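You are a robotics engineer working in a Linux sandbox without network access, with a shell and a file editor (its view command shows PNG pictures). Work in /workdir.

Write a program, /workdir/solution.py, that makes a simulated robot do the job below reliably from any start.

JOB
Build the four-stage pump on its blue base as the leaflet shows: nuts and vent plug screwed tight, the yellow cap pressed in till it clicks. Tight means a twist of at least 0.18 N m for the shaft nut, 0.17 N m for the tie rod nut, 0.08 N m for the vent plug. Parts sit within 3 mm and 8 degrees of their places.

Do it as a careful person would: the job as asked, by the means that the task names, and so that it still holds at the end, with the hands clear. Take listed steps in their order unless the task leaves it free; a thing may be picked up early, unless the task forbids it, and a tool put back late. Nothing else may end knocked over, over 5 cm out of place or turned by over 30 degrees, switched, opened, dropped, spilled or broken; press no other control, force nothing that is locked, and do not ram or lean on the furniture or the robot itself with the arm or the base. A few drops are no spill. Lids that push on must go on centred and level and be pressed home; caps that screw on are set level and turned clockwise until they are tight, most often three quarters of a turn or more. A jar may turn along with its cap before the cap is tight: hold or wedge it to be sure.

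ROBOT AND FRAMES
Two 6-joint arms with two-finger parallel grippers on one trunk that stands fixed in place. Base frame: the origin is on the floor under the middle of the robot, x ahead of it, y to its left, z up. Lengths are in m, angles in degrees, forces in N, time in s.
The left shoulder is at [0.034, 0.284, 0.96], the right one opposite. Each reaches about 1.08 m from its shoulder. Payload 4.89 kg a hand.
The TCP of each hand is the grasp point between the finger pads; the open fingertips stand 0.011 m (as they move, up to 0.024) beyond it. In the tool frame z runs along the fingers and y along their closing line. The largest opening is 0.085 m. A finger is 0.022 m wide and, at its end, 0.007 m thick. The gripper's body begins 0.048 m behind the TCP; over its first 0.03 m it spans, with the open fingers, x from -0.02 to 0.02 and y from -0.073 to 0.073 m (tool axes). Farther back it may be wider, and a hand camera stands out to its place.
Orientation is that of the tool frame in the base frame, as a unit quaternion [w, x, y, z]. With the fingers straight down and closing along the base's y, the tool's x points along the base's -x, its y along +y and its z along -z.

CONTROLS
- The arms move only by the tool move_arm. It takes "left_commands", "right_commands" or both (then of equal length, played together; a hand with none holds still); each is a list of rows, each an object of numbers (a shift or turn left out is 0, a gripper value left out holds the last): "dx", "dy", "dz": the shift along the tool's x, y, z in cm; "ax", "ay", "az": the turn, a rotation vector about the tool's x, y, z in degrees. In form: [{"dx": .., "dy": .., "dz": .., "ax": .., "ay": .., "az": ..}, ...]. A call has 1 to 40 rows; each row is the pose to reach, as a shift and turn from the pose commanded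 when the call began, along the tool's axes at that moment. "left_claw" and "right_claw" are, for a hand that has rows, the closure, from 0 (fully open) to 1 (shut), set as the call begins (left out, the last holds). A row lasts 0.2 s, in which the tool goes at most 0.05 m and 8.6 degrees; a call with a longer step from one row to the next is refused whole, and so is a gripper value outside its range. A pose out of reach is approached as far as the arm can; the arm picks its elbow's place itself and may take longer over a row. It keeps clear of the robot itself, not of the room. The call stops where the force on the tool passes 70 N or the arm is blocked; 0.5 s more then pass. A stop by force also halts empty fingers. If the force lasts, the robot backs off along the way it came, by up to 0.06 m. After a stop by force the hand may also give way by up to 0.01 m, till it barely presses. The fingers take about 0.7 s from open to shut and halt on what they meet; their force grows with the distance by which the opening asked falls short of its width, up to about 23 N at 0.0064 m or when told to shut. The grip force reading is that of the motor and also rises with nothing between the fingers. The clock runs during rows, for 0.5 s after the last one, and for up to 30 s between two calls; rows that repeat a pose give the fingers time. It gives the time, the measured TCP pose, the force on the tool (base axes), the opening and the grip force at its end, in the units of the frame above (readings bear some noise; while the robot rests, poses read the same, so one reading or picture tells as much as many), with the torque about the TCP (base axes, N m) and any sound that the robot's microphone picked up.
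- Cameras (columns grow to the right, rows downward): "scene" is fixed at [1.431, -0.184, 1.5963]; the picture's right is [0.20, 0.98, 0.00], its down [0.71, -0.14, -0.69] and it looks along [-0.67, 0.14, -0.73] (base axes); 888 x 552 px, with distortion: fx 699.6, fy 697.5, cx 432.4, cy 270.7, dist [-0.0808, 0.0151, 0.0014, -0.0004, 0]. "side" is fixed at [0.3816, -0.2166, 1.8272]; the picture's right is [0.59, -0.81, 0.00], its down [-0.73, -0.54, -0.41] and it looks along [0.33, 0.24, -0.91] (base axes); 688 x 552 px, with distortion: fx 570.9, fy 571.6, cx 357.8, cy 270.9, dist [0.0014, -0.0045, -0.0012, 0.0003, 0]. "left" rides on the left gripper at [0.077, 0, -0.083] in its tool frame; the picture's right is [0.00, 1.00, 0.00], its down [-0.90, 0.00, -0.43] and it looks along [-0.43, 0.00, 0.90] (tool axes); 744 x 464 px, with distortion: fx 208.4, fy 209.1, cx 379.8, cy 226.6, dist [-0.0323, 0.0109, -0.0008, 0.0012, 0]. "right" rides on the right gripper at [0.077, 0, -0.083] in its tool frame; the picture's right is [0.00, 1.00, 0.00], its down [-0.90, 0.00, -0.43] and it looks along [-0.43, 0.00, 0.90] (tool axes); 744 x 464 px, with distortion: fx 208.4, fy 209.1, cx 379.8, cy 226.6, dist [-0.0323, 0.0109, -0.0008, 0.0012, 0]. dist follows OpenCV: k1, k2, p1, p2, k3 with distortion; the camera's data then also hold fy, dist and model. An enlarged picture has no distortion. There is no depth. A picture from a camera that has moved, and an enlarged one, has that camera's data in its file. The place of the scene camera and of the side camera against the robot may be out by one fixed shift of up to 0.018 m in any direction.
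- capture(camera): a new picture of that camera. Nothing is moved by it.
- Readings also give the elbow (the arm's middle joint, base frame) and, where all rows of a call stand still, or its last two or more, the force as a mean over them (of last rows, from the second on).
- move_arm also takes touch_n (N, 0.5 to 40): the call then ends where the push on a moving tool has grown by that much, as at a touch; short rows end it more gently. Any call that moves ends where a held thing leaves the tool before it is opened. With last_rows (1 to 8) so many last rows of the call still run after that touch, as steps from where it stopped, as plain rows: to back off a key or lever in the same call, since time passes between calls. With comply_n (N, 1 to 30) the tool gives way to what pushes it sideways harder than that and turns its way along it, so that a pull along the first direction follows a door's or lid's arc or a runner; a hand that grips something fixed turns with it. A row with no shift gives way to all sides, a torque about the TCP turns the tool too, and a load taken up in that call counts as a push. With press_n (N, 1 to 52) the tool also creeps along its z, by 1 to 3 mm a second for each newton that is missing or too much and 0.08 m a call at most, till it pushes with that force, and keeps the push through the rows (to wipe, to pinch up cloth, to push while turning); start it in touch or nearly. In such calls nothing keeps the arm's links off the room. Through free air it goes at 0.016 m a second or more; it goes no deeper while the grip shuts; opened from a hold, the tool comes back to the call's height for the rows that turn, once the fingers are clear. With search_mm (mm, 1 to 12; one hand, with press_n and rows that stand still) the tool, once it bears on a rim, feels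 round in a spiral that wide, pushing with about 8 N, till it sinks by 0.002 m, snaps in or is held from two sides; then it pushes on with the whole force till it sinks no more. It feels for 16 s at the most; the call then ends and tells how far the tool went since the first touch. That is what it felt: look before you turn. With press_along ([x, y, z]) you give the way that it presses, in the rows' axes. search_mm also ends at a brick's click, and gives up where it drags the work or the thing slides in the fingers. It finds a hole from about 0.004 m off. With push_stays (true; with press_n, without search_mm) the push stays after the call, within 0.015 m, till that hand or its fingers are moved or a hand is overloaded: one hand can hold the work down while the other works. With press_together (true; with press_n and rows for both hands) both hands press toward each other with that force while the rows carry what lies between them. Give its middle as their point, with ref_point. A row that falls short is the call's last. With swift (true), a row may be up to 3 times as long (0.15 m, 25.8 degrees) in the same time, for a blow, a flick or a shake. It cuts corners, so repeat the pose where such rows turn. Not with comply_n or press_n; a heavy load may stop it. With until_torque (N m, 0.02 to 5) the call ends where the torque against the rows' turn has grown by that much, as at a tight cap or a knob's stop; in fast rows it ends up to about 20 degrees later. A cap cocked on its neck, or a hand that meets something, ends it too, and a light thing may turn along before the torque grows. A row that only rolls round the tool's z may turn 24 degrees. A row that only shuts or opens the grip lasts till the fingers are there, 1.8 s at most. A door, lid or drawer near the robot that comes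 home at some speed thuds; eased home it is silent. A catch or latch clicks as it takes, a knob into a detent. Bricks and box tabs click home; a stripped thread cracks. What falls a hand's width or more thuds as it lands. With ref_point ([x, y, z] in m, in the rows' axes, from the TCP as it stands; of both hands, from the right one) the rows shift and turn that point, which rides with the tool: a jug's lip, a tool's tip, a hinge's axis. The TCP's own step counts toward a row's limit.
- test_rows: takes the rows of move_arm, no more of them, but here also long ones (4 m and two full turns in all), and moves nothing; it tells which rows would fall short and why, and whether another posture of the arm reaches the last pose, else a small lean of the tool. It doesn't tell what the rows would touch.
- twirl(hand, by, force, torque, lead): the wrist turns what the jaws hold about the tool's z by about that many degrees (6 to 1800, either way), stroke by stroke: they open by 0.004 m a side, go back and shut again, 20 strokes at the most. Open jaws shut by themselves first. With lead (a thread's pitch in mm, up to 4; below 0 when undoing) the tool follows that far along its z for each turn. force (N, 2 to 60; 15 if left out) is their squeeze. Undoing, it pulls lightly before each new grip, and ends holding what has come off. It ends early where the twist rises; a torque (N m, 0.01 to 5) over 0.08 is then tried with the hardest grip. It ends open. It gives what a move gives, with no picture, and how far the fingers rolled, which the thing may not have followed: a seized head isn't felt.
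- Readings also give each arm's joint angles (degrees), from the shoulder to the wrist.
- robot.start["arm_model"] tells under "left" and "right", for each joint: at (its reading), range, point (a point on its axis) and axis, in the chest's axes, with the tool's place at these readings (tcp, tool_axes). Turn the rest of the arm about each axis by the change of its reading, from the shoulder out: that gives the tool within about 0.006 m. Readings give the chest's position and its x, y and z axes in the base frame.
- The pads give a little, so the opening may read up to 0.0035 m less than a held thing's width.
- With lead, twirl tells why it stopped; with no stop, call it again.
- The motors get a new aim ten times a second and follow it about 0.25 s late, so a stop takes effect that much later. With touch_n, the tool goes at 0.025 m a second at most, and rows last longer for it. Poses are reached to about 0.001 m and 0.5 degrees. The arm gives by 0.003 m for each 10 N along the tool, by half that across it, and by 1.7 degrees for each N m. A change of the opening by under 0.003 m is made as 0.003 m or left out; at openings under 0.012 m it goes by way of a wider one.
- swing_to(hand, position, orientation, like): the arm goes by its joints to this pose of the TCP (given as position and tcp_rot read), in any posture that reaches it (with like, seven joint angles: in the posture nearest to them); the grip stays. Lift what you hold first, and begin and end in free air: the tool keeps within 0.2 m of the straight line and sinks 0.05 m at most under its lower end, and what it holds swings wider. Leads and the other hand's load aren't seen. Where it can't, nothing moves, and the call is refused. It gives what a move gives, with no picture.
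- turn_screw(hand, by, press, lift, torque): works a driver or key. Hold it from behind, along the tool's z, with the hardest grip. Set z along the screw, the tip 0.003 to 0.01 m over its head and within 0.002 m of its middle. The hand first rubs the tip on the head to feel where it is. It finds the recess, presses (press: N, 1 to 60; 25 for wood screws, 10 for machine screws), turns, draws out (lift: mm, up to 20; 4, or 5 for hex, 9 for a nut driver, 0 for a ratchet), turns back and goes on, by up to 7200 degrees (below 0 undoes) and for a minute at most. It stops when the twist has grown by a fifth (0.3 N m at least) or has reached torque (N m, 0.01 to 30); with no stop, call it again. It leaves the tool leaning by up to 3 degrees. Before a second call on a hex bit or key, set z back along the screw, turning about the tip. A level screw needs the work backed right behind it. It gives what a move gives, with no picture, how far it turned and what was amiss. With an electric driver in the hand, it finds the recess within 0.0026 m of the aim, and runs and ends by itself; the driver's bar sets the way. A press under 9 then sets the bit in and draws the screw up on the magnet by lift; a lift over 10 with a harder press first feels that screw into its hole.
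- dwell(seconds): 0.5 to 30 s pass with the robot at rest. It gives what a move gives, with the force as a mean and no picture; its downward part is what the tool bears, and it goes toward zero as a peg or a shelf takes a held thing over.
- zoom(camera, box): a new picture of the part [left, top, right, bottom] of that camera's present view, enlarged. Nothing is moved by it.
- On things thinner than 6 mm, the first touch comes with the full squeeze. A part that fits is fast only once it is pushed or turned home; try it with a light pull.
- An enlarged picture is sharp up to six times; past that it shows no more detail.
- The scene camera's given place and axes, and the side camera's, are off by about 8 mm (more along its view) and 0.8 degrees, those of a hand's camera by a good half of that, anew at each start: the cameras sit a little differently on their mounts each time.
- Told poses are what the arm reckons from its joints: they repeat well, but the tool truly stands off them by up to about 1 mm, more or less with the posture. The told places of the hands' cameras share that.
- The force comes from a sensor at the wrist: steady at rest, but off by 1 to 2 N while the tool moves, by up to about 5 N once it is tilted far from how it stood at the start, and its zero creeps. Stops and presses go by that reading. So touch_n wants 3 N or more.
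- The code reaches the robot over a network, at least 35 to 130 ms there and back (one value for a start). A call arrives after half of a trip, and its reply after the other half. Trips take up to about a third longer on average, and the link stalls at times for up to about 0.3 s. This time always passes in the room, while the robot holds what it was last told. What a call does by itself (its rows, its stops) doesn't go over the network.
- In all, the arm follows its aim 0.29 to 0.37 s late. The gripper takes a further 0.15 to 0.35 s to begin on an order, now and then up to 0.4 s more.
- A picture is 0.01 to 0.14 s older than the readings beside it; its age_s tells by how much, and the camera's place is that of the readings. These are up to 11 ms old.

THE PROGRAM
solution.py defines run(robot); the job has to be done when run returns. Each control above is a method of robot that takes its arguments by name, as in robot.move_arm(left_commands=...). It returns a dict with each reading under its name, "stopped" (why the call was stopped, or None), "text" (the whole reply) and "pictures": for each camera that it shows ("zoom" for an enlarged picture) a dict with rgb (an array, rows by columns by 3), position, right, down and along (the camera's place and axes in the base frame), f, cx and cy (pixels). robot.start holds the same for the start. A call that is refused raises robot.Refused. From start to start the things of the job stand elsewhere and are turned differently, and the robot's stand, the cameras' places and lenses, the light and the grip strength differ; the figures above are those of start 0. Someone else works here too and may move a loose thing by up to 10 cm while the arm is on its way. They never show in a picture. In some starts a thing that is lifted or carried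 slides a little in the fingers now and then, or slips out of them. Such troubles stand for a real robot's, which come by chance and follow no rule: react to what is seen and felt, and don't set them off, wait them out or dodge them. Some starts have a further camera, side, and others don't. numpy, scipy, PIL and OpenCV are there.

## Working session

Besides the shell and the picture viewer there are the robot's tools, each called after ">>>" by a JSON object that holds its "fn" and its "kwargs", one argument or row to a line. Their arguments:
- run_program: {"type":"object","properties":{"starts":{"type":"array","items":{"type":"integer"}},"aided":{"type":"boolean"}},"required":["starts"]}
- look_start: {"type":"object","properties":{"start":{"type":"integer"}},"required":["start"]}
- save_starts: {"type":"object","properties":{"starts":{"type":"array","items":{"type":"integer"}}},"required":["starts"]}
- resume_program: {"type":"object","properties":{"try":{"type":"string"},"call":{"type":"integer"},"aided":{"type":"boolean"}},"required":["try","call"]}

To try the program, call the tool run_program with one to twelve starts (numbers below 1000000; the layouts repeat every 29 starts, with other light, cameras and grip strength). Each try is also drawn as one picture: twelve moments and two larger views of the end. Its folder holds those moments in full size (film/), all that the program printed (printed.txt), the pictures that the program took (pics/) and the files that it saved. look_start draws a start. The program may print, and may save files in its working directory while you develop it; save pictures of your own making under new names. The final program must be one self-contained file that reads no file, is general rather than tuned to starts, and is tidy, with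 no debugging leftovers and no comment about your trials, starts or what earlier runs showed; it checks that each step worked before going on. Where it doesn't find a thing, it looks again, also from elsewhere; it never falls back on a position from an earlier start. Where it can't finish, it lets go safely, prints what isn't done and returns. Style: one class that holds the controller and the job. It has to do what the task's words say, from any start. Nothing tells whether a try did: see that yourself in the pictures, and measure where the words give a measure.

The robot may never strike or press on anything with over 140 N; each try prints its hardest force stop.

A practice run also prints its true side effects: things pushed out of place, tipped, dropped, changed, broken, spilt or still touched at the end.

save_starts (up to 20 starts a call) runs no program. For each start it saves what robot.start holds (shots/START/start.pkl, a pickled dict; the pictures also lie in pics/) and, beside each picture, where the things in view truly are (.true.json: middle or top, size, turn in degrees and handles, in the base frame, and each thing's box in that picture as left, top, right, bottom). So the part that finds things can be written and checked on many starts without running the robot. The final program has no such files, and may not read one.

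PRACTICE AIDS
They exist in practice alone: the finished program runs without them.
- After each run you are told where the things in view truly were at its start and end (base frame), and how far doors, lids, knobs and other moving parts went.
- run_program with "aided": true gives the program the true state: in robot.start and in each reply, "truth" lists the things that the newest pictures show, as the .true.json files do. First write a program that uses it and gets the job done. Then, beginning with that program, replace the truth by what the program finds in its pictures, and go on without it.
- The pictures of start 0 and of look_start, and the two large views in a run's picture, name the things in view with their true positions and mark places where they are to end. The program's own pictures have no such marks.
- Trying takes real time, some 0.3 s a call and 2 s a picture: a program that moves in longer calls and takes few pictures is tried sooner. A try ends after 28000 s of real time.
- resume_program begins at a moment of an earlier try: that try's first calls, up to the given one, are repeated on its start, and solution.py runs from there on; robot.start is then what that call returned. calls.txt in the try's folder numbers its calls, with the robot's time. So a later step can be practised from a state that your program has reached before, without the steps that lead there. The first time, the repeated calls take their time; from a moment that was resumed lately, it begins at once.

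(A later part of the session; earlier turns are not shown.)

View /workdir/runs/002_start0/pics/001_zoom.png

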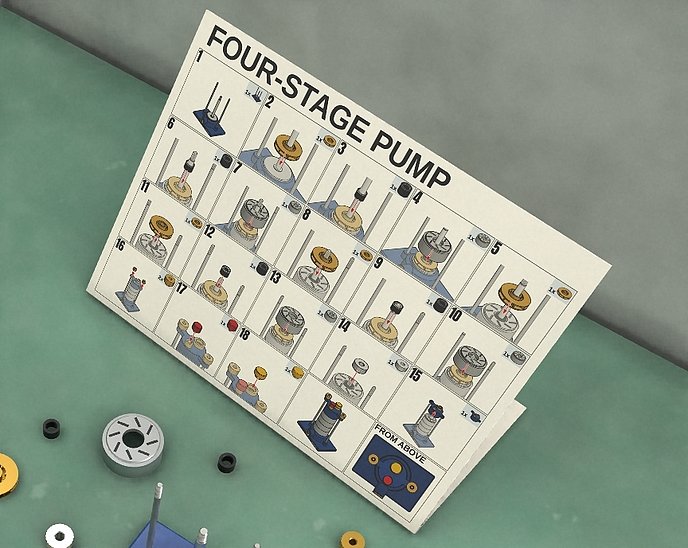

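View /workdir/runs/002_start0/pics/006_zoom.png

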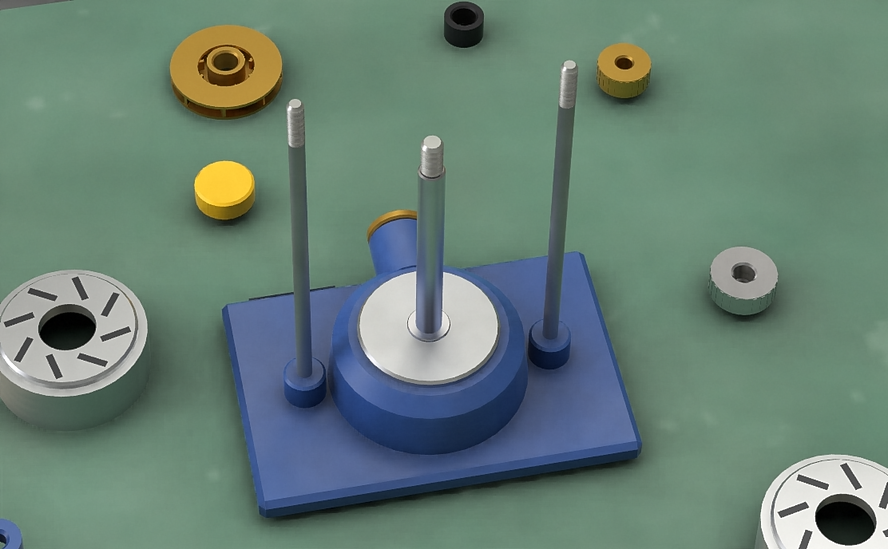

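View /workdir/runs/002_start0/pics/007_zoom.png

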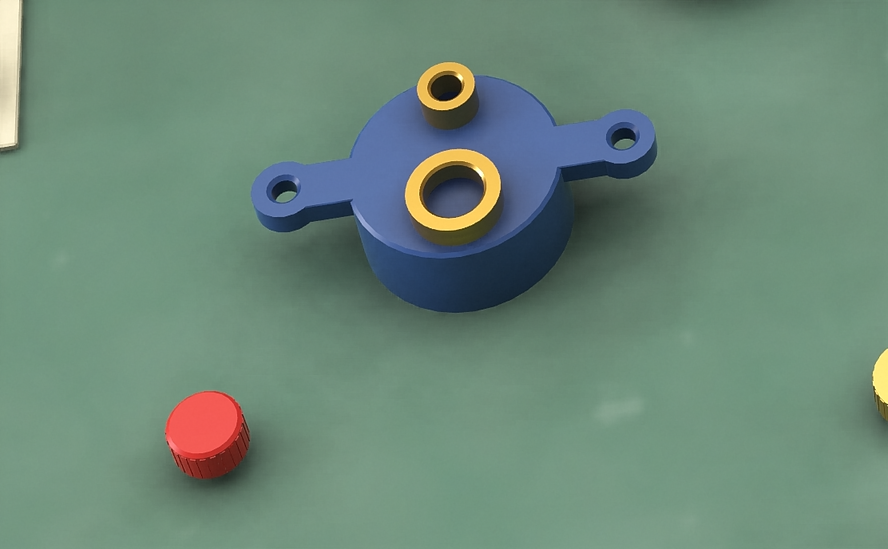

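View /workdir/runs/002_start0/pics/008_zoom.png

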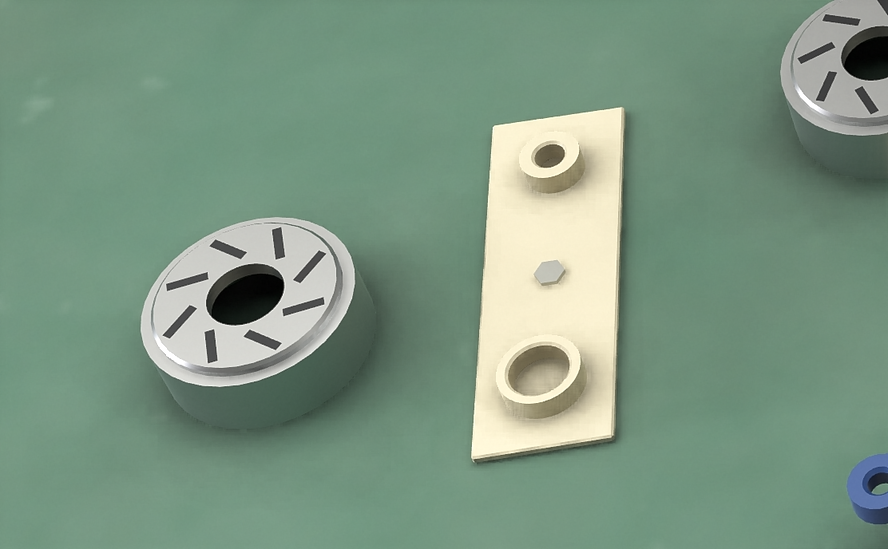

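View /workdir/runs/002_start0/film.png

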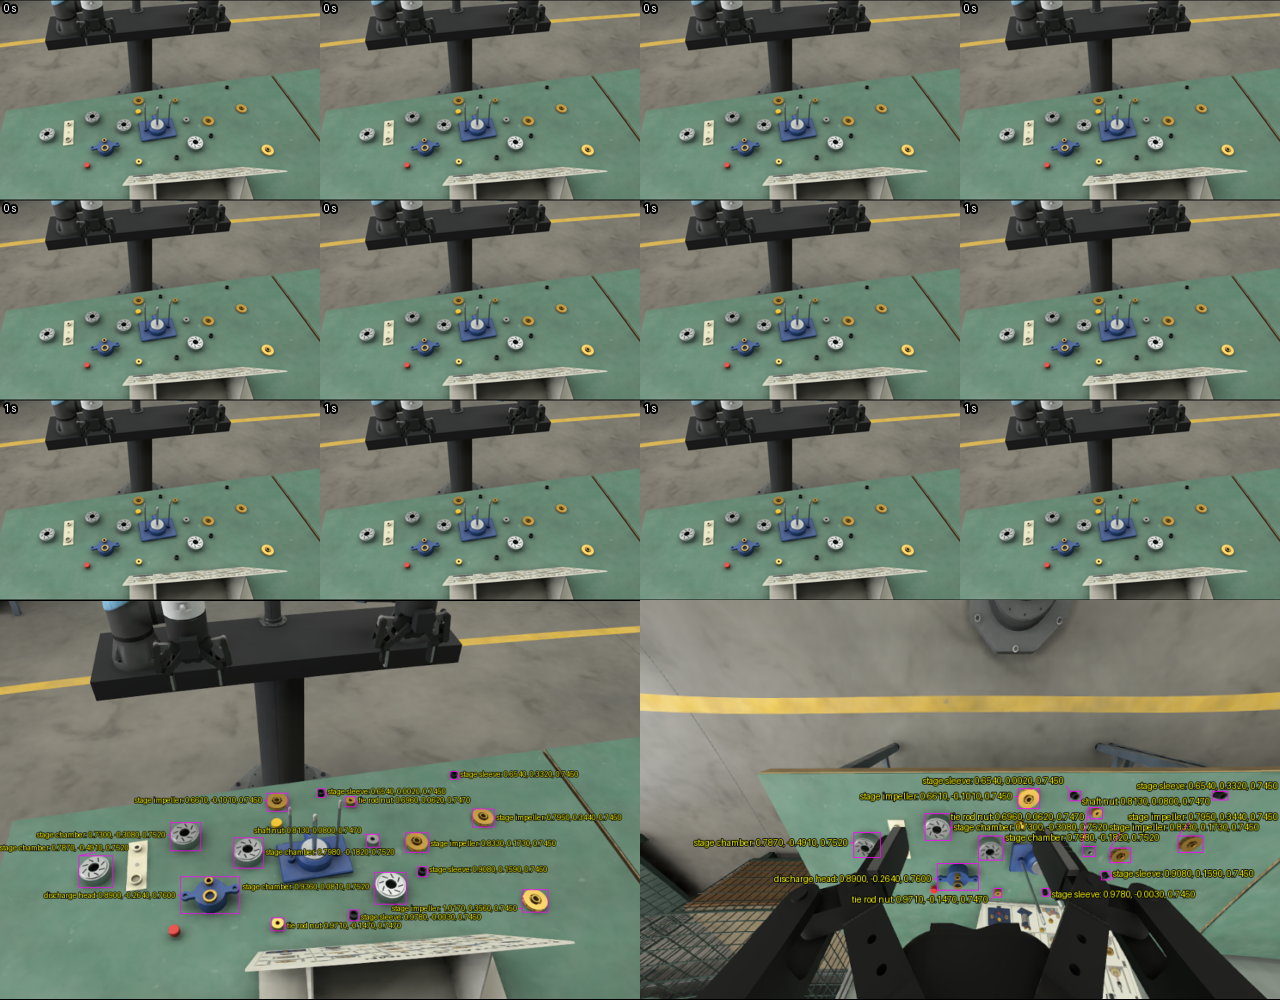

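View /workdir/runs/002_start0/pics/002_zoom.png

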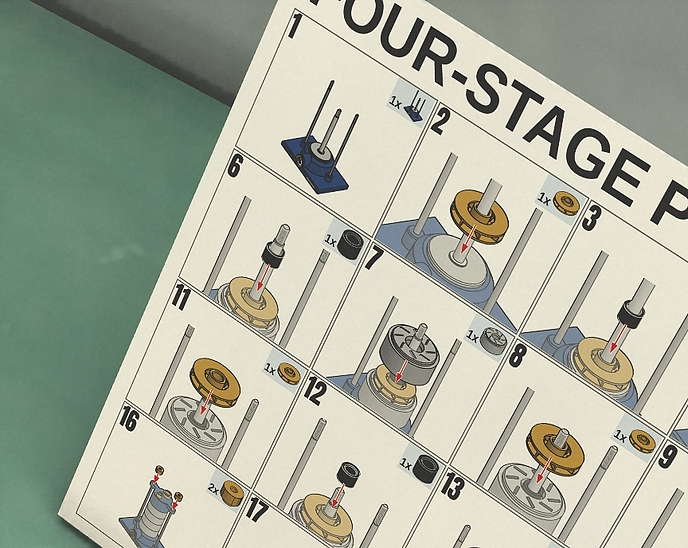

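View /workdir/runs/002_start0/pics/003_zoom.png

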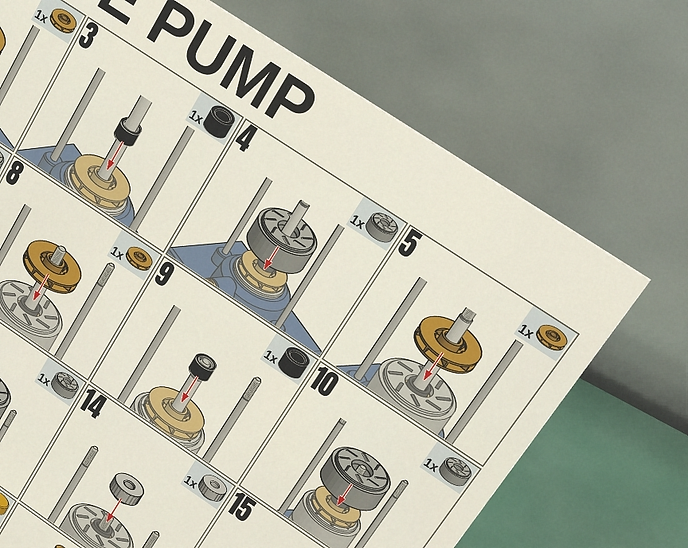

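View /workdir/runs/002_start0/pics/004_zoom.png

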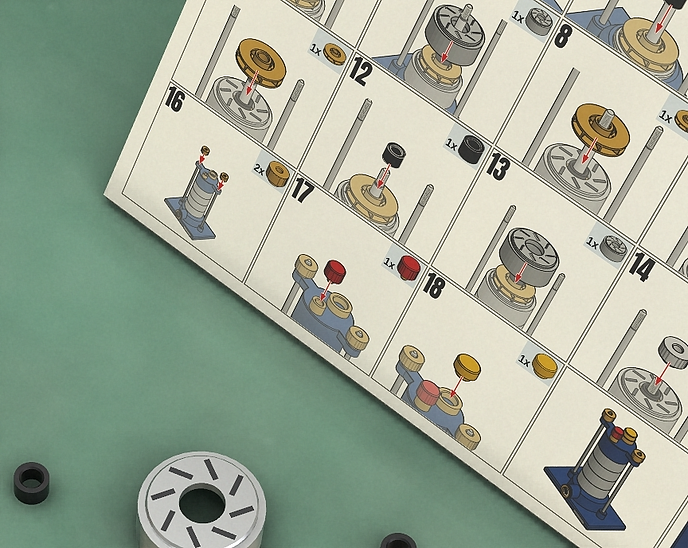

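View /workdir/runs/002_start0/pics/005_zoom.png

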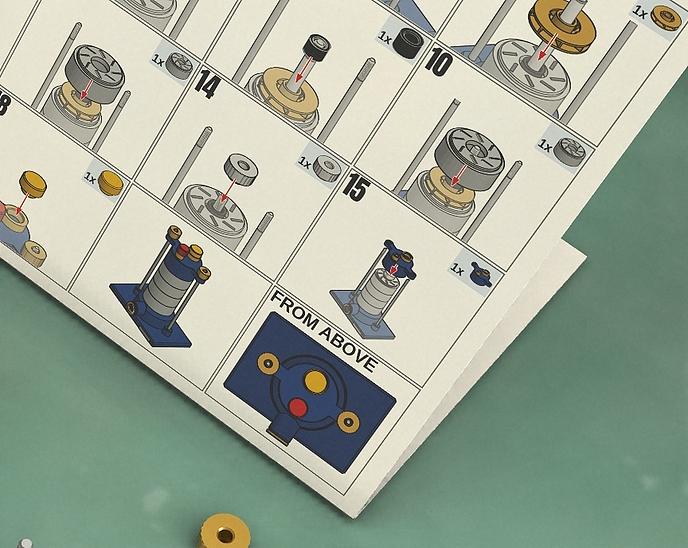

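```bash
cd /workdir; mkdir -p dev; cat > dev/mont.py <<'E'
import cv2,sys,numpy as np
def mont(files,out,cols=2,w=888,labels=None):
    ims=[]
    for i,f in enumerate(files):
        im=cv2.imread(f) if isinstance(f,str) else f
        im=cv2.resize(im,(w,int(im.shape[0]*w/im.shape[1])),interpolation=cv2.INTER_AREA)
        t=labels[i] if labels else (f[-30:] if isinstance(f,str) else str(i))
        cv2.putText(im,t,(3,14),0,.45,(255,0,255),1)
        ims.append(im)
    h=max(i.shape[0] for i in ims)
    ims=[np.pad(i,((0,h-i.shape[0]),(0,0),(0,0))) for i in ims]
    while len(ims)%cols: ims.append(ims[0]*0)
    cv2.imwrite(out,np.vstack([np.hstack(ims[i:i+cols]) for i in range(0,len(ims),cols)]))
if __name__=='__main__':
    mont(sys.argv[4:],sys.argv[1],int(sys.argv[2]),int(sys.argv[3]))
E
python3 dev/mont.py /tmp/a.png 3 640 $(for i in 1 2 3 4 5 6 7 8 9; do echo shots/$i/pics/000_scene.png; done)
python3 dev/mont.py /tmp/b.png 3 640 $(for i in 10 11 12 13 14 15 16 17 18; do echo shots/$i/pics/000_scene.png; done)
python3 - <<'E'
import pickle,json,glob,numpy as np
for i in range(20):
    s=pickle.load(open(f'shots/{i}/start.pkl','rb'))
    th={}
    for f in glob.glob(f'shots/{i}/pics/*.true.json'):
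        for t in json.load(open(f))['things']: th[tuple(t['centre'])]=t
    c=np.array(list(th))
    print(i,list(s['pictures']),len(th),c.min(0),c.max(0),s['left_position'],s['right_position'],s['chest position'],np.round(s['pictures']['scene']['position'],2), s['pictures']['scene']['f'],s['pictures']['left']['f'],s['pictures']['left']['rgb'].shape)
    print('   ',sorted(set((t['name'],tuple(t['size']),t['tilt']) for t in th.values())), [t['yaw'] for t in th.values() if 'head' in t['name']])
E
```

```text
0 ['scene', 'right', 'left', 'side'] 16 [ 0.654 -0.491  0.745] [1.017 0.356 0.76 ] [0.622, 0.1762, 1.064] [0.5584, -0.2365, 1.0184] [-0.0002, 0.0001, 0.9603] [ 1.43 -0.18  1.6 ] 699.6 208.4 (464, 744, 3)
    [('discharge head', (0.112, 0.06, 0.04), 0), ('shaft nut', (0.026, 0.026, 0.014), 0), ('stage chamber', (0.06, 0.06, 0.025), 0), ('stage impeller', (0.047, 0.047, 0.011), 0), ('stage sleeve', (0.017, 0.017, 0.011), 0), ('tie rod nut', (0.022, 0.022, 0.014), 0)] [-90.0]
1 ['scene', 'right', 'left', 'side'] 16 [ 0.642 -0.458  0.745] [1.047 0.391 0.76 ] [0.601, 0.2015, 1.0623] [0.6379, -0.2299, 1.0354] [-0.0002, -0.0002, 0.96] [1.44 0.03 1.59] 657.6 208.4 (464, 744, 3)
    [('discharge head', (0.112, 0.06, 0.04), 0), ('shaft nut', (0.026, 0.026, 0.014), 0), ('stage chamber', (0.06, 0.06, 0.025), 0), ('stage impeller', (0.047, 0.047, 0.011), 0), ('stage sleeve', (0.017, 0.017, 0.011), 0), ('tie rod nut', (0.022, 0.022, 0.014), 0)] [1.0]
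2 ['scene', 'right', 'left', 'side'] 16 [ 0.657 -0.306  0.745] [1.011 0.432 0.76 ] [0.6215, 0.2006, 1.0646] [0.6446, -0.2195, 1.0896] [-0.0, 0.0001, 0.9599] [0.4  0.8  1.37] 642.8 208.4 (464, 744, 3)
    [('discharge head', (0.112, 0.06, 0.04), 0), ('shaft nut', (0.026, 0.026, 0.014), 0), ('stage chamber', (0.06, 0.06, 0.025), 0), ('stage impeller', (0.047, 0.047, 0.011), 0), ('stage sleeve', (0.017, 0.017, 0.011), 0), ('tie rod nut', (0.022, 0.022, 0.014), 0)] [75.0]
3 ['scene', 'right', 'left', 'side'] 16 [ 0.633 -0.231  0.745] [0.964 0.451 0.76 ] [0.5386, 0.2716, 1.0182] [0.5545, -0.2505, 1.0956] [-0.0, -0.0, 0.96] [0.64 0.59 1.63] 547.8 208.4 (464, 744, 3)
    [('discharge head', (0.112, 0.06, 0.04), 0), ('shaft nut', (0.026, 0.026, 0.014), 0), ('stage chamber', (0.06, 0.06, 0.025), 0), ('stage impeller', (0.047, 0.047, 0.011), 0), ('stage sleeve', (0.017, 0.017, 0.011), 0), ('tie rod nut', (0.022, 0.022, 0.014), 0)] [24.0]
4 ['scene', 'right', 'left', 'side'] 16 [ 0.636 -0.346  0.745] [0.908 0.535 0.76 ] [0.6368, 0.3736, 1.0192] [0.5134, -0.2251, 1.0331] [-0.0002, 0.0, 0.9599] [1.34 0.42 1.53] 603.2 208.4 (464, 744, 3)
    [('discharge head', (0.112, 0.06, 0.04), 0), ('shaft nut', (0.026, 0.026, 0.014), 0), ('stage chamber', (0.06, 0.06, 0.025), 0), ('stage impeller', (0.047, 0.047, 0.011), 0), ('stage sleeve', (0.017, 0.017, 0.011), 0), ('tie rod nut', (0.022, 0.022, 0.014), 0)] [-94.0]
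5 ['scene', 'right', 'left', 'side'] 16 [ 0.675 -0.418  0.745] [1.101 0.401 0.76 ] [0.6572, 0.2867, 1.0106] [0.5814, -0.2798, 1.0586] [-0.0, 0.0001, 0.96] [0.9  0.72 1.52] 537.3 208.4 (464, 744, 3)
    [('discharge head', (0.112, 0.06, 0.04), 0), ('shaft nut', (0.026, 0.026, 0.014), 0), ('stage chamber', (0.06, 0.06, 0.025), 0), ('stage impeller', (0.047, 0.047, 0.011), 0), ('stage sleeve', (0.017, 0.017, 0.011), 0), ('tie rod nut', (0.022, 0.022, 0.014), 0)] [6.0]
6 ['scene', 'right', 'left', 'side'] 16 [ 0.653 -0.393  0.745] [1.003 0.495 0.76 ] [0.5397, 0.1512, 1.0557] [0.6789, -0.2929, 1.0105] [-0.0, -0.0001, 0.96] [0.59 0.19 1.85] 617.4 208.4 (464, 744, 3)
    [('discharge head', (0.112, 0.06, 0.04), 0), ('shaft nut', (0.026, 0.026, 0.014), 0), ('stage chamber', (0.06, 0.06, 0.025), 0), ('stage impeller', (0.047, 0.047, 0.011), 0), ('stage sleeve', (0.017, 0.017, 0.011), 0), ('tie rod nut', (0.022, 0.022, 0.014), 0)] [-7.0]
7 ['scene', 'right', 'left', 'side'] 16 [ 0.648 -0.33   0.745] [1.083 0.396 0.76 ] [0.5398, 0.1492, 1.0594] [0.5234, -0.1998, 1.0476] [0.0001, 0.0, 0.9599] [ 0.48 -0.4   1.63] 559.9 208.4 (464, 744, 3)
    [('discharge head', (0.112, 0.06, 0.04), 0), ('shaft nut', (0.026, 0.026, 0.014), 0), ('stage chamber', (0.06, 0.06, 0.025), 0), ('stage impeller', (0.047, 0.047, 0.011), 0), ('stage sleeve', (0.017, 0.017, 0.011), 0), ('tie rod nut', (0.022, 0.022, 0.014), 0)] [-15.0]
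8 ['scene', 'right', 'left', 'side'] 16 [ 0.67  -0.384  0.745] [0.952 0.479 0.76 ] [0.6165, 0.3102, 0.99] [0.6554, -0.2765, 1.0024] [-0.0, 0.0002, 0.9601] [0.7  0.71 1.6 ] 504.7 208.4 (464, 744, 3)
    [('discharge head', (0.112, 0.06, 0.04), 0), ('shaft nut', (0.026, 0.026, 0.014), 0), ('stage chamber', (0.06, 0.06, 0.025), 0), ('stage impeller', (0.047, 0.047, 0.011), 0), ('stage sleeve', (0.017, 0.017, 0.011), 0), ('tie rod nut', (0.022, 0.022, 0.014), 0)] [52.0]
9 ['scene', 'right', 'left', 'side'] 16 [ 0.671 -0.419  0.745] [0.953 0.444 0.76 ] [0.6092, 0.2375, 1.0727] [0.6632, -0.2784, 1.0295] [-0.0001, -0.0001, 0.9601] [1.41 0.2  1.61] 696.3 208.4 (464, 744, 3)
    [('discharge head', (0.112, 0.06, 0.04), 0), ('shaft nut', (0.026, 0.026, 0.014), 0), ('stage chamber', (0.06, 0.06, 0.025), 0), ('stage impeller', (0.047, 0.047, 0.011), 0), ('stage sleeve', (0.017, 0.017, 0.011), 0), ('tie rod nut', (0.022, 0.022, 0.014), 0)] [88.0]
10 ['scene', 'right', 'left', 'side'] 16 [ 0.64  -0.363  0.745] [1.075 0.409 0.76 ] [0.5665, 0.2631, 1.0595] [0.508, -0.2378, 1.069] [0.0002, 0.0001, 0.9601] [ 0.47 -0.93  1.67] 699.6 208.4 (464, 744, 3)
    [('discharge head', (0.112, 0.06, 0.04), 0), ('shaft nut', (0.026, 0.026, 0.014), 0), ('stage chamber', (0.06, 0.06, 0.025), 0), ('stage impeller', (0.047, 0.047, 0.011), 0), ('stage sleeve', (0.017, 0.017, 0.011), 0), ('tie rod nut', (0.022, 0.022, 0.014), 0)] [92.0]
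11 ['scene', 'right', 'left', 'side'] 16 [ 0.721 -0.295  0.745] [0.954 0.535 0.76 ] [0.5467, 0.3308, 1.0685] [0.5476, -0.1202, 0.9934] [0.0, -0.0001, 0.9601] [0.52 1.13 1.62] 699.6 208.4 (464, 744, 3)
    [('discharge head', (0.112, 0.06, 0.04), 0), ('shaft nut', (0.026, 0.026, 0.014), 0), ('stage chamber', (0.06, 0.06, 0.025), 0), ('stage impeller', (0.047, 0.047, 0.011), 0), ('stage sleeve', (0.017, 0.017, 0.011), 0), ('tie rod nut', (0.022, 0.022, 0.014), 0)] [21.0]
12 ['scene', 'right', 'left', 'side'] 16 [ 0.656 -0.233  0.745] [1.014 0.391 0.76 ] [0.6789, 0.2522, 1.0617] [0.5283, -0.2733, 1.0448] [-0.0001, -0.0, 0.96] [0.35 0.61 1.38] 699.6 208.4 (464, 744, 3)
    [('discharge head', (0.112, 0.06, 0.04), 0), ('shaft nut', (0.026, 0.026, 0.014), 0), ('stage chamber', (0.06, 0.06, 0.025), 0), ('stage impeller', (0.047, 0.047, 0.011), 0), ('stage sleeve', (0.017, 0.017, 0.011), 0), ('tie rod nut', (0.022, 0.022, 0.014), 0)] [-13.0]
13 ['scene', 'right', 'left', 'side'] 16 [ 0.64  -0.336  0.745] [0.99  0.496 0.76 ] [0.6373, 0.2249, 1.0893] [0.5039, -0.2457, 1.0841] [0.0, 0.0, 0.96] [0.3  0.86 1.25] 641.4 208.4 (464, 744, 3)
    [('discharge head', (0.112, 0.06, 0.04), 0), ('shaft nut', (0.026, 0.026, 0.014), 0), ('stage chamber', (0.06, 0.06, 0.025), 0), ('stage impeller', (0.047, 0.047, 0.011), 0), ('stage sleeve', (0.017, 0.017, 0.011), 0), ('tie rod nut', (0.022, 0.022, 0.014), 0)] [27.0]
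14 ['scene', 'right', 'left', 'side'] 16 [ 0.626 -0.307  0.745] [0.946 0.614 0.76 ] [0.6595, 0.4027, 1.0965] [0.5983, -0.1239, 1.0162] [-0.0001, 0.0, 0.9601] [0.56 1.23 1.68] 690.4 208.4 (464, 744, 3)
    [('discharge head', (0.112, 0.06, 0.04), 0), ('shaft nut', (0.026, 0.026, 0.014), 0), ('stage chamber', (0.06, 0.06, 0.025), 0), ('stage impeller', (0.047, 0.047, 0.011), 0), ('stage sleeve', (0.017, 0.017, 0.011), 0), ('tie rod nut', (0.022, 0.022, 0.014), 0)] [71.0]
15 ['scene', 'right', 'left', 'side'] 16 [ 0.658 -0.414  0.745] [0.962 0.372 0.76 ] [0.6228, 0.2287, 1.0889] [0.5602, -0.3477, 1.0423] [0.0, 0.0001, 0.9602] [1.27 0.27 1.63] 554.3 208.4 (464, 744, 3)
    [('discharge head', (0.112, 0.06, 0.04), 0), ('shaft nut', (0.026, 0.026, 0.014), 0), ('stage chamber', (0.06, 0.06, 0.025), 0), ('stage impeller', (0.047, 0.047, 0.011), 0), ('stage sleeve', (0.017, 0.017, 0.011), 0), ('tie rod nut', (0.022, 0.022, 0.014), 0)] [92.0]
16 ['scene', 'right', 'left', 'side'] 16 [ 0.669 -0.423  0.745] [1.019 0.468 0.76 ] [0.5484, 0.1168, 1.021] [0.5959, -0.3499, 1.0097] [-0.0001, 0.0, 0.9601] [0.54 0.24 1.82] 631.8 208.4 (464, 744, 3)
    [('discharge head', (0.112, 0.06, 0.04), 0), ('shaft nut', (0.026, 0.026, 0.014), 0), ('stage chamber', (0.06, 0.06, 0.025), 0), ('stage impeller', (0.047, 0.047, 0.011), 0), ('stage sleeve', (0.017, 0.017, 0.011), 0), ('tie rod nut', (0.022, 0.022, 0.014), 0)] [167.0]
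17 ['scene', 'right', 'left', 'side'] 16 [ 0.636 -0.426  0.745] [1.04  0.421 0.76 ] [0.7065, 0.3777, 1.0433] [0.5067, -0.2402, 1.0889] [0.0002, -0.0003, 0.9601] [ 0.4  -0.75  1.45] 657.4 208.4 (464, 744, 3)
    [('discharge head', (0.112, 0.06, 0.04), 0), ('shaft nut', (0.026, 0.026, 0.014), 0), ('stage chamber', (0.06, 0.06, 0.025), 0), ('stage impeller', (0.047, 0.047, 0.011), 0), ('stage sleeve', (0.017, 0.017, 0.011), 0), ('tie rod nut', (0.022, 0.022, 0.014), 0)] [-39.0]
18 ['scene', 'right', 'left', 'side'] 16 [ 0.717 -0.346  0.745] [1.12  0.521 0.76 ] [0.6704, 0.3877, 1.028] [0.6135, -0.1622, 1.0066] [0.0, -0.0001, 0.9599] [ 0.4  -0.32  1.71] 673.2 208.4 (464, 744, 3)
    [('discharge head', (0.112, 0.06, 0.04), 0), ('shaft nut', (0.026, 0.026, 0.014), 0), ('stage chamber', (0.06, 0.06, 0.025), 0), ('stage impeller', (0.047, 0.047, 0.011), 0), ('stage sleeve', (0.017, 0.017, 0.011), 0), ('tie rod nut', (0.022, 0.022, 0.014), 0)] [83.0]
19 ['scene', 'right', 'left', 'side'] 16 [ 0.654 -0.525  0.745] [0.981 0.33  0.76 ] [0.5367, 0.161, 1.0344] [0.5422, -0.3053, 1.0203] [0.0002, 0.0, 0.96] [0.51 0.83 1.76] 699.6 208.4 (464, 744, 3)
    [('discharge head', (0.112, 0.06, 0.04), 0), ('shaft nut', (0.026, 0.026, 0.014), 0), ('stage chamber', (0.06, 0.06, 0.025), 0), ('stage impeller', (0.047, 0.047, 0.011), 0), ('stage sleeve', (0.017, 0.017, 0.011), 0), ('tie rod nut', (0.022, 0.022, 0.014), 0)] [38.0]
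```

View /tmp/a.png

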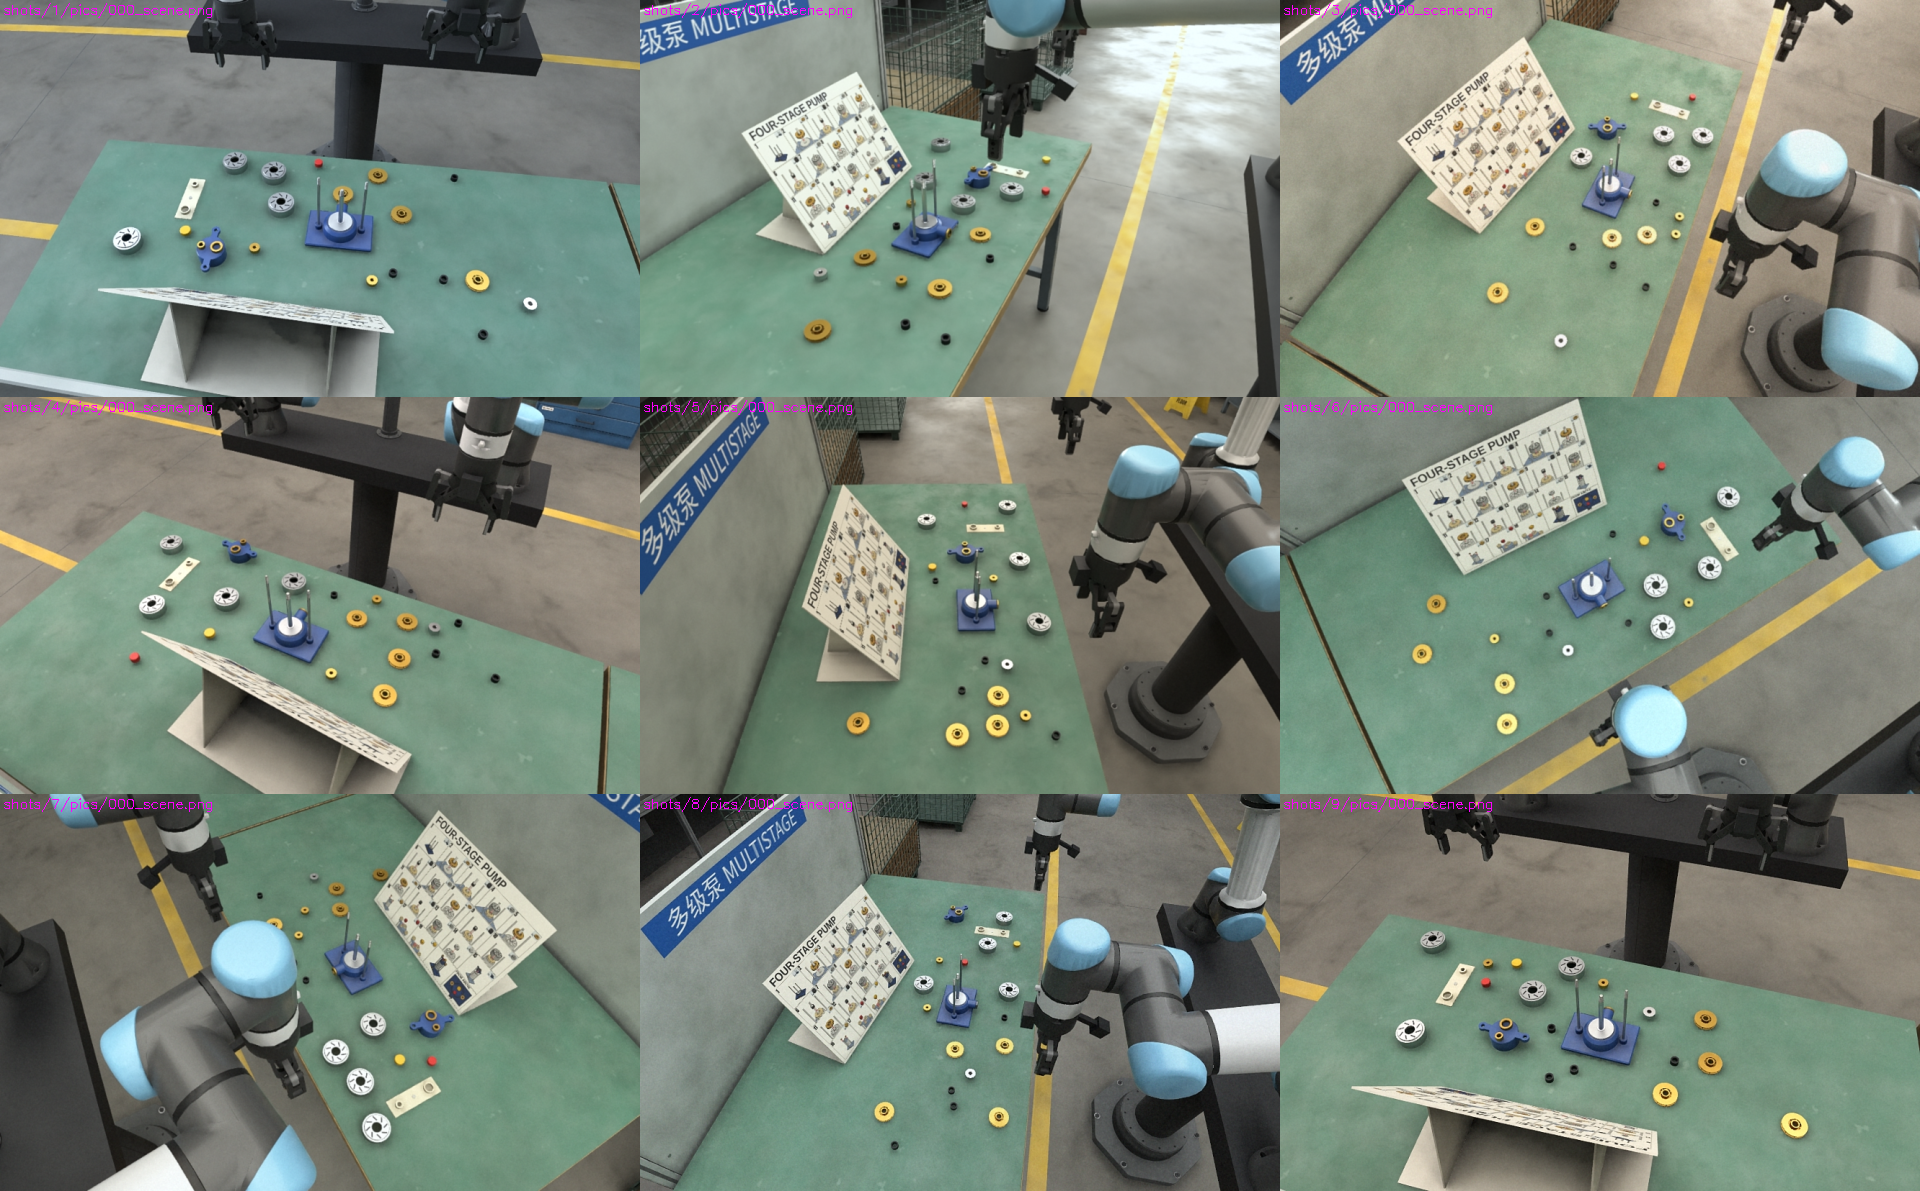

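View /tmp/b.png

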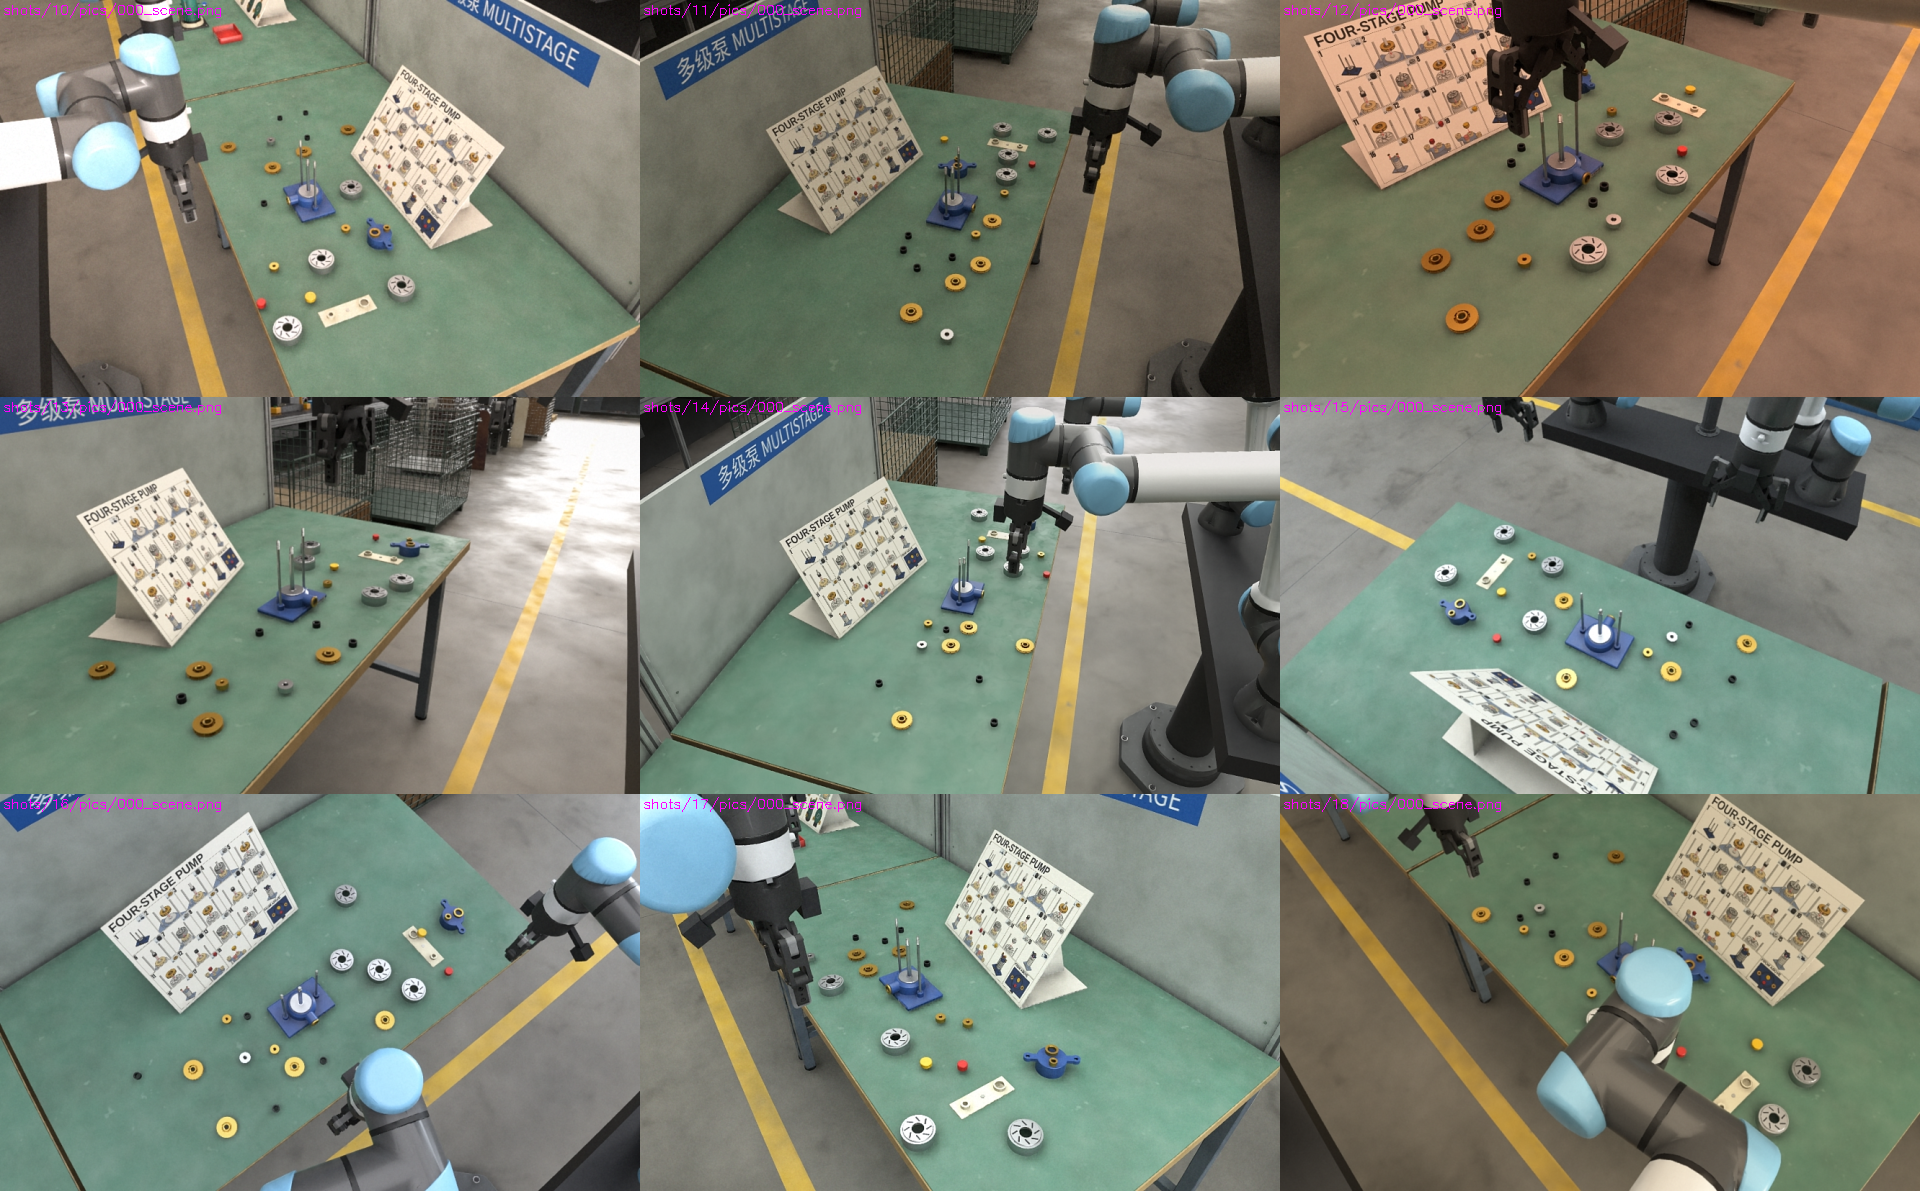

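```bash
cd /workdir; cat > dev/reach.py <<'E'
import pickle,json,glob,numpy as np,cv2
for i in range(20):
    s=pickle.load(open(f'shots/{i}/start.pkl','rb'))
    th={}
    for f in glob.glob(f'shots/{i}/pics/*.true.json'):
        for t in json.load(open(f))['things']: th[tuple(t['centre'])]=t
    est=[]
    for c in ['scene','side']:
        p=s['pictures'][c]; im=p['rgb'].astype(float)
        R=np.array([p['right'],p['down'],p['along']]).T
        m=((im[...,2]>1.25*im[...,1])&(im[...,2]>1.3*im[...,0])&(im[...,2]>40)).astype(np.uint8)
        n,l,st,ce=cv2.connectedComponentsWithStats(m)
        best=None
        for k in range(1,n):
            u,v=st[k,0]+st[k,2]/2,st[k,1]+st[k,3]/2
            d=R@[(u-p['cx'])/p['f'],(v-p['cy'])/p['f'],1]; P=p['position']+d*(0.745-p['position'][2])/d[2]
            if .6<P[0]<1.0 and abs(P[1])<.3 and (best is None or st[k,4]>best[0]): best=(st[k,4],P)
        if best: est.append(best[1][:2])
    b=est[0]
    D=lambda c:(np.hypot(c[0]-.06,c[1]-.42),np.hypot(c[0]-.06,c[1]+.42))
    cs=np.array(list(th))[:,:2]; rs=np.array([t['size'][1]/2 for t in th.values()])
    gap=np.linalg.norm(cs[:,None]-cs,axis=2)-rs-rs[:,None]+np.eye(16)
    print(i,np.round(est,3).tolist(),np.round(D(b),3),'mingap',gap.min().round(3),s['arm_model']['left']['point'][0],[(t['name'].split()[-1],round(float(min(D(c))),3)) for c,t in th.items() if min(D(c))>.915])
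E
python3 dev/reach.py; python3 dev/mont.py /tmp/a.png 3 640 $(for i in 1 3 5 8 12 13 ; do echo shots/$i/pics/000_left.png shots/$i/pics/000_right.png; done)
```

```text
0 [[0.817, -0.052], [0.832, -0.054]] [0.893 0.842] mingap 0.044 [0.06, 0.42, 0.0] [('impeller', 0.959), ('chamber', 0.939), ('sleeve', 1.008), ('nut', 0.951)]
1 [[0.815, 0.01], [0.838, -0.021]] [0.859 0.869] mingap 0.03 [0.06, 0.42, 0.0] [('sleeve', 0.921), ('sleeve', 0.995), ('nut', 0.959)]
2 [[0.813, 0.108], [0.829, 0.094]] [0.815 0.919] mingap 0.043 [0.06, 0.42, 0.0] [('chamber', 0.944), ('chamber', 0.958), ('nut', 0.96)]
3 [[0.823, 0.078], [0.827, 0.047]] [0.836 0.911] mingap 0.03 [0.06, 0.42, 0.0] [('impeller', 0.925), ('chamber', 0.974)]
4 [[0.799, 0.086], [0.841, 0.096]] [0.811 0.896] mingap 0.026 [0.06, 0.42, 0.0] []
5 [[0.822, 0.056], [0.833, 0.055]] [0.845 0.899] mingap 0.023 [0.06, 0.42, 0.0] [('impeller', 1.042), ('sleeve', 0.953), ('chamber', 0.919)]
6 [[0.838, 0.048], [0.848, 0.05]] [0.863 0.908] mingap 0.044 [0.06, 0.42, 0.0] [('sleeve', 0.94), ('impeller', 0.943)]
7 [[0.836, 0.047], [0.837, 0.054]] [0.861 0.906] mingap 0.028 [0.06, 0.42, 0.0] [('impeller', 1.03)]
8 [[0.817, 0.075], [0.834, 0.049]] [0.832 0.904] mingap 0.024 [0.06, 0.42, 0.0] [('chamber', 0.984), ('nut', 0.92), ('nut', 0.925)]
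9 [[0.835, 0.044], [0.84, 0.045]] [0.861 0.904] mingap 0.034 [0.06, 0.42, 0.0] [('sleeve', 0.951), ('sleeve', 0.978)]
10 [[0.843, -0.001], [0.821, 0.006]] [0.889 0.888] mingap 0.041 [0.06, 0.42, 0.0] [('impeller', 1.028), ('chamber', 0.982), ('sleeve', 0.929)]
11 [[0.886, 0.161], [0.878, 0.154]] [0.865 1.01 ] mingap 0.034 [0.06, 0.42, 0.0] [('head', 0.958)]
12 [[0.836, 0.077], [0.826, 0.045]] [0.849 0.921] mingap 0.031 [0.06, 0.42, 0.0] [('sleeve', 0.94), ('sleeve', 0.977), ('head', 0.972)]
13 [[0.844, 0.111], [0.838, 0.112]] [0.842 0.947] mingap 0.032 [0.06, 0.42, 0.0] [('chamber', 0.93), ('impeller', 0.933), ('chamber', 0.944)]
14 [[0.845, 0.129], [0.83, 0.153]] [0.838 0.958] mingap 0.028 [0.06, 0.42, 0.0] []
15 [[0.829, 0.052], [0.838, 0.063]] [0.853 0.902] mingap 0.032 [0.06, 0.42, 0.0] [('impeller', 0.981)]
16 [[0.817, 0.059], [0.854, 0.05]] [0.839 0.896] mingap 0.029 [0.06, 0.42, 0.0] [('chamber', 0.976)]
17 [[0.826, 0.026], [0.837, 0.047]] [0.862 0.886] mingap 0.034 [0.06, 0.42, 0.0] [('sleeve', 0.915), ('impeller', 0.98)]
18 [[0.894, 0.17], [0.905, 0.103]] [0.871 1.022] mingap 0.025 [0.06, 0.42, 0.0] [('sleeve', 0.941), ('chamber', 0.923), ('impeller', 1.06), ('head', 1.021)]
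19 [[0.854, -0.065], [0.845, -0.048]] [0.931 0.87 ] mingap 0.02 [0.06, 0.42, 0.0] [('sleeve', 0.98)]
```

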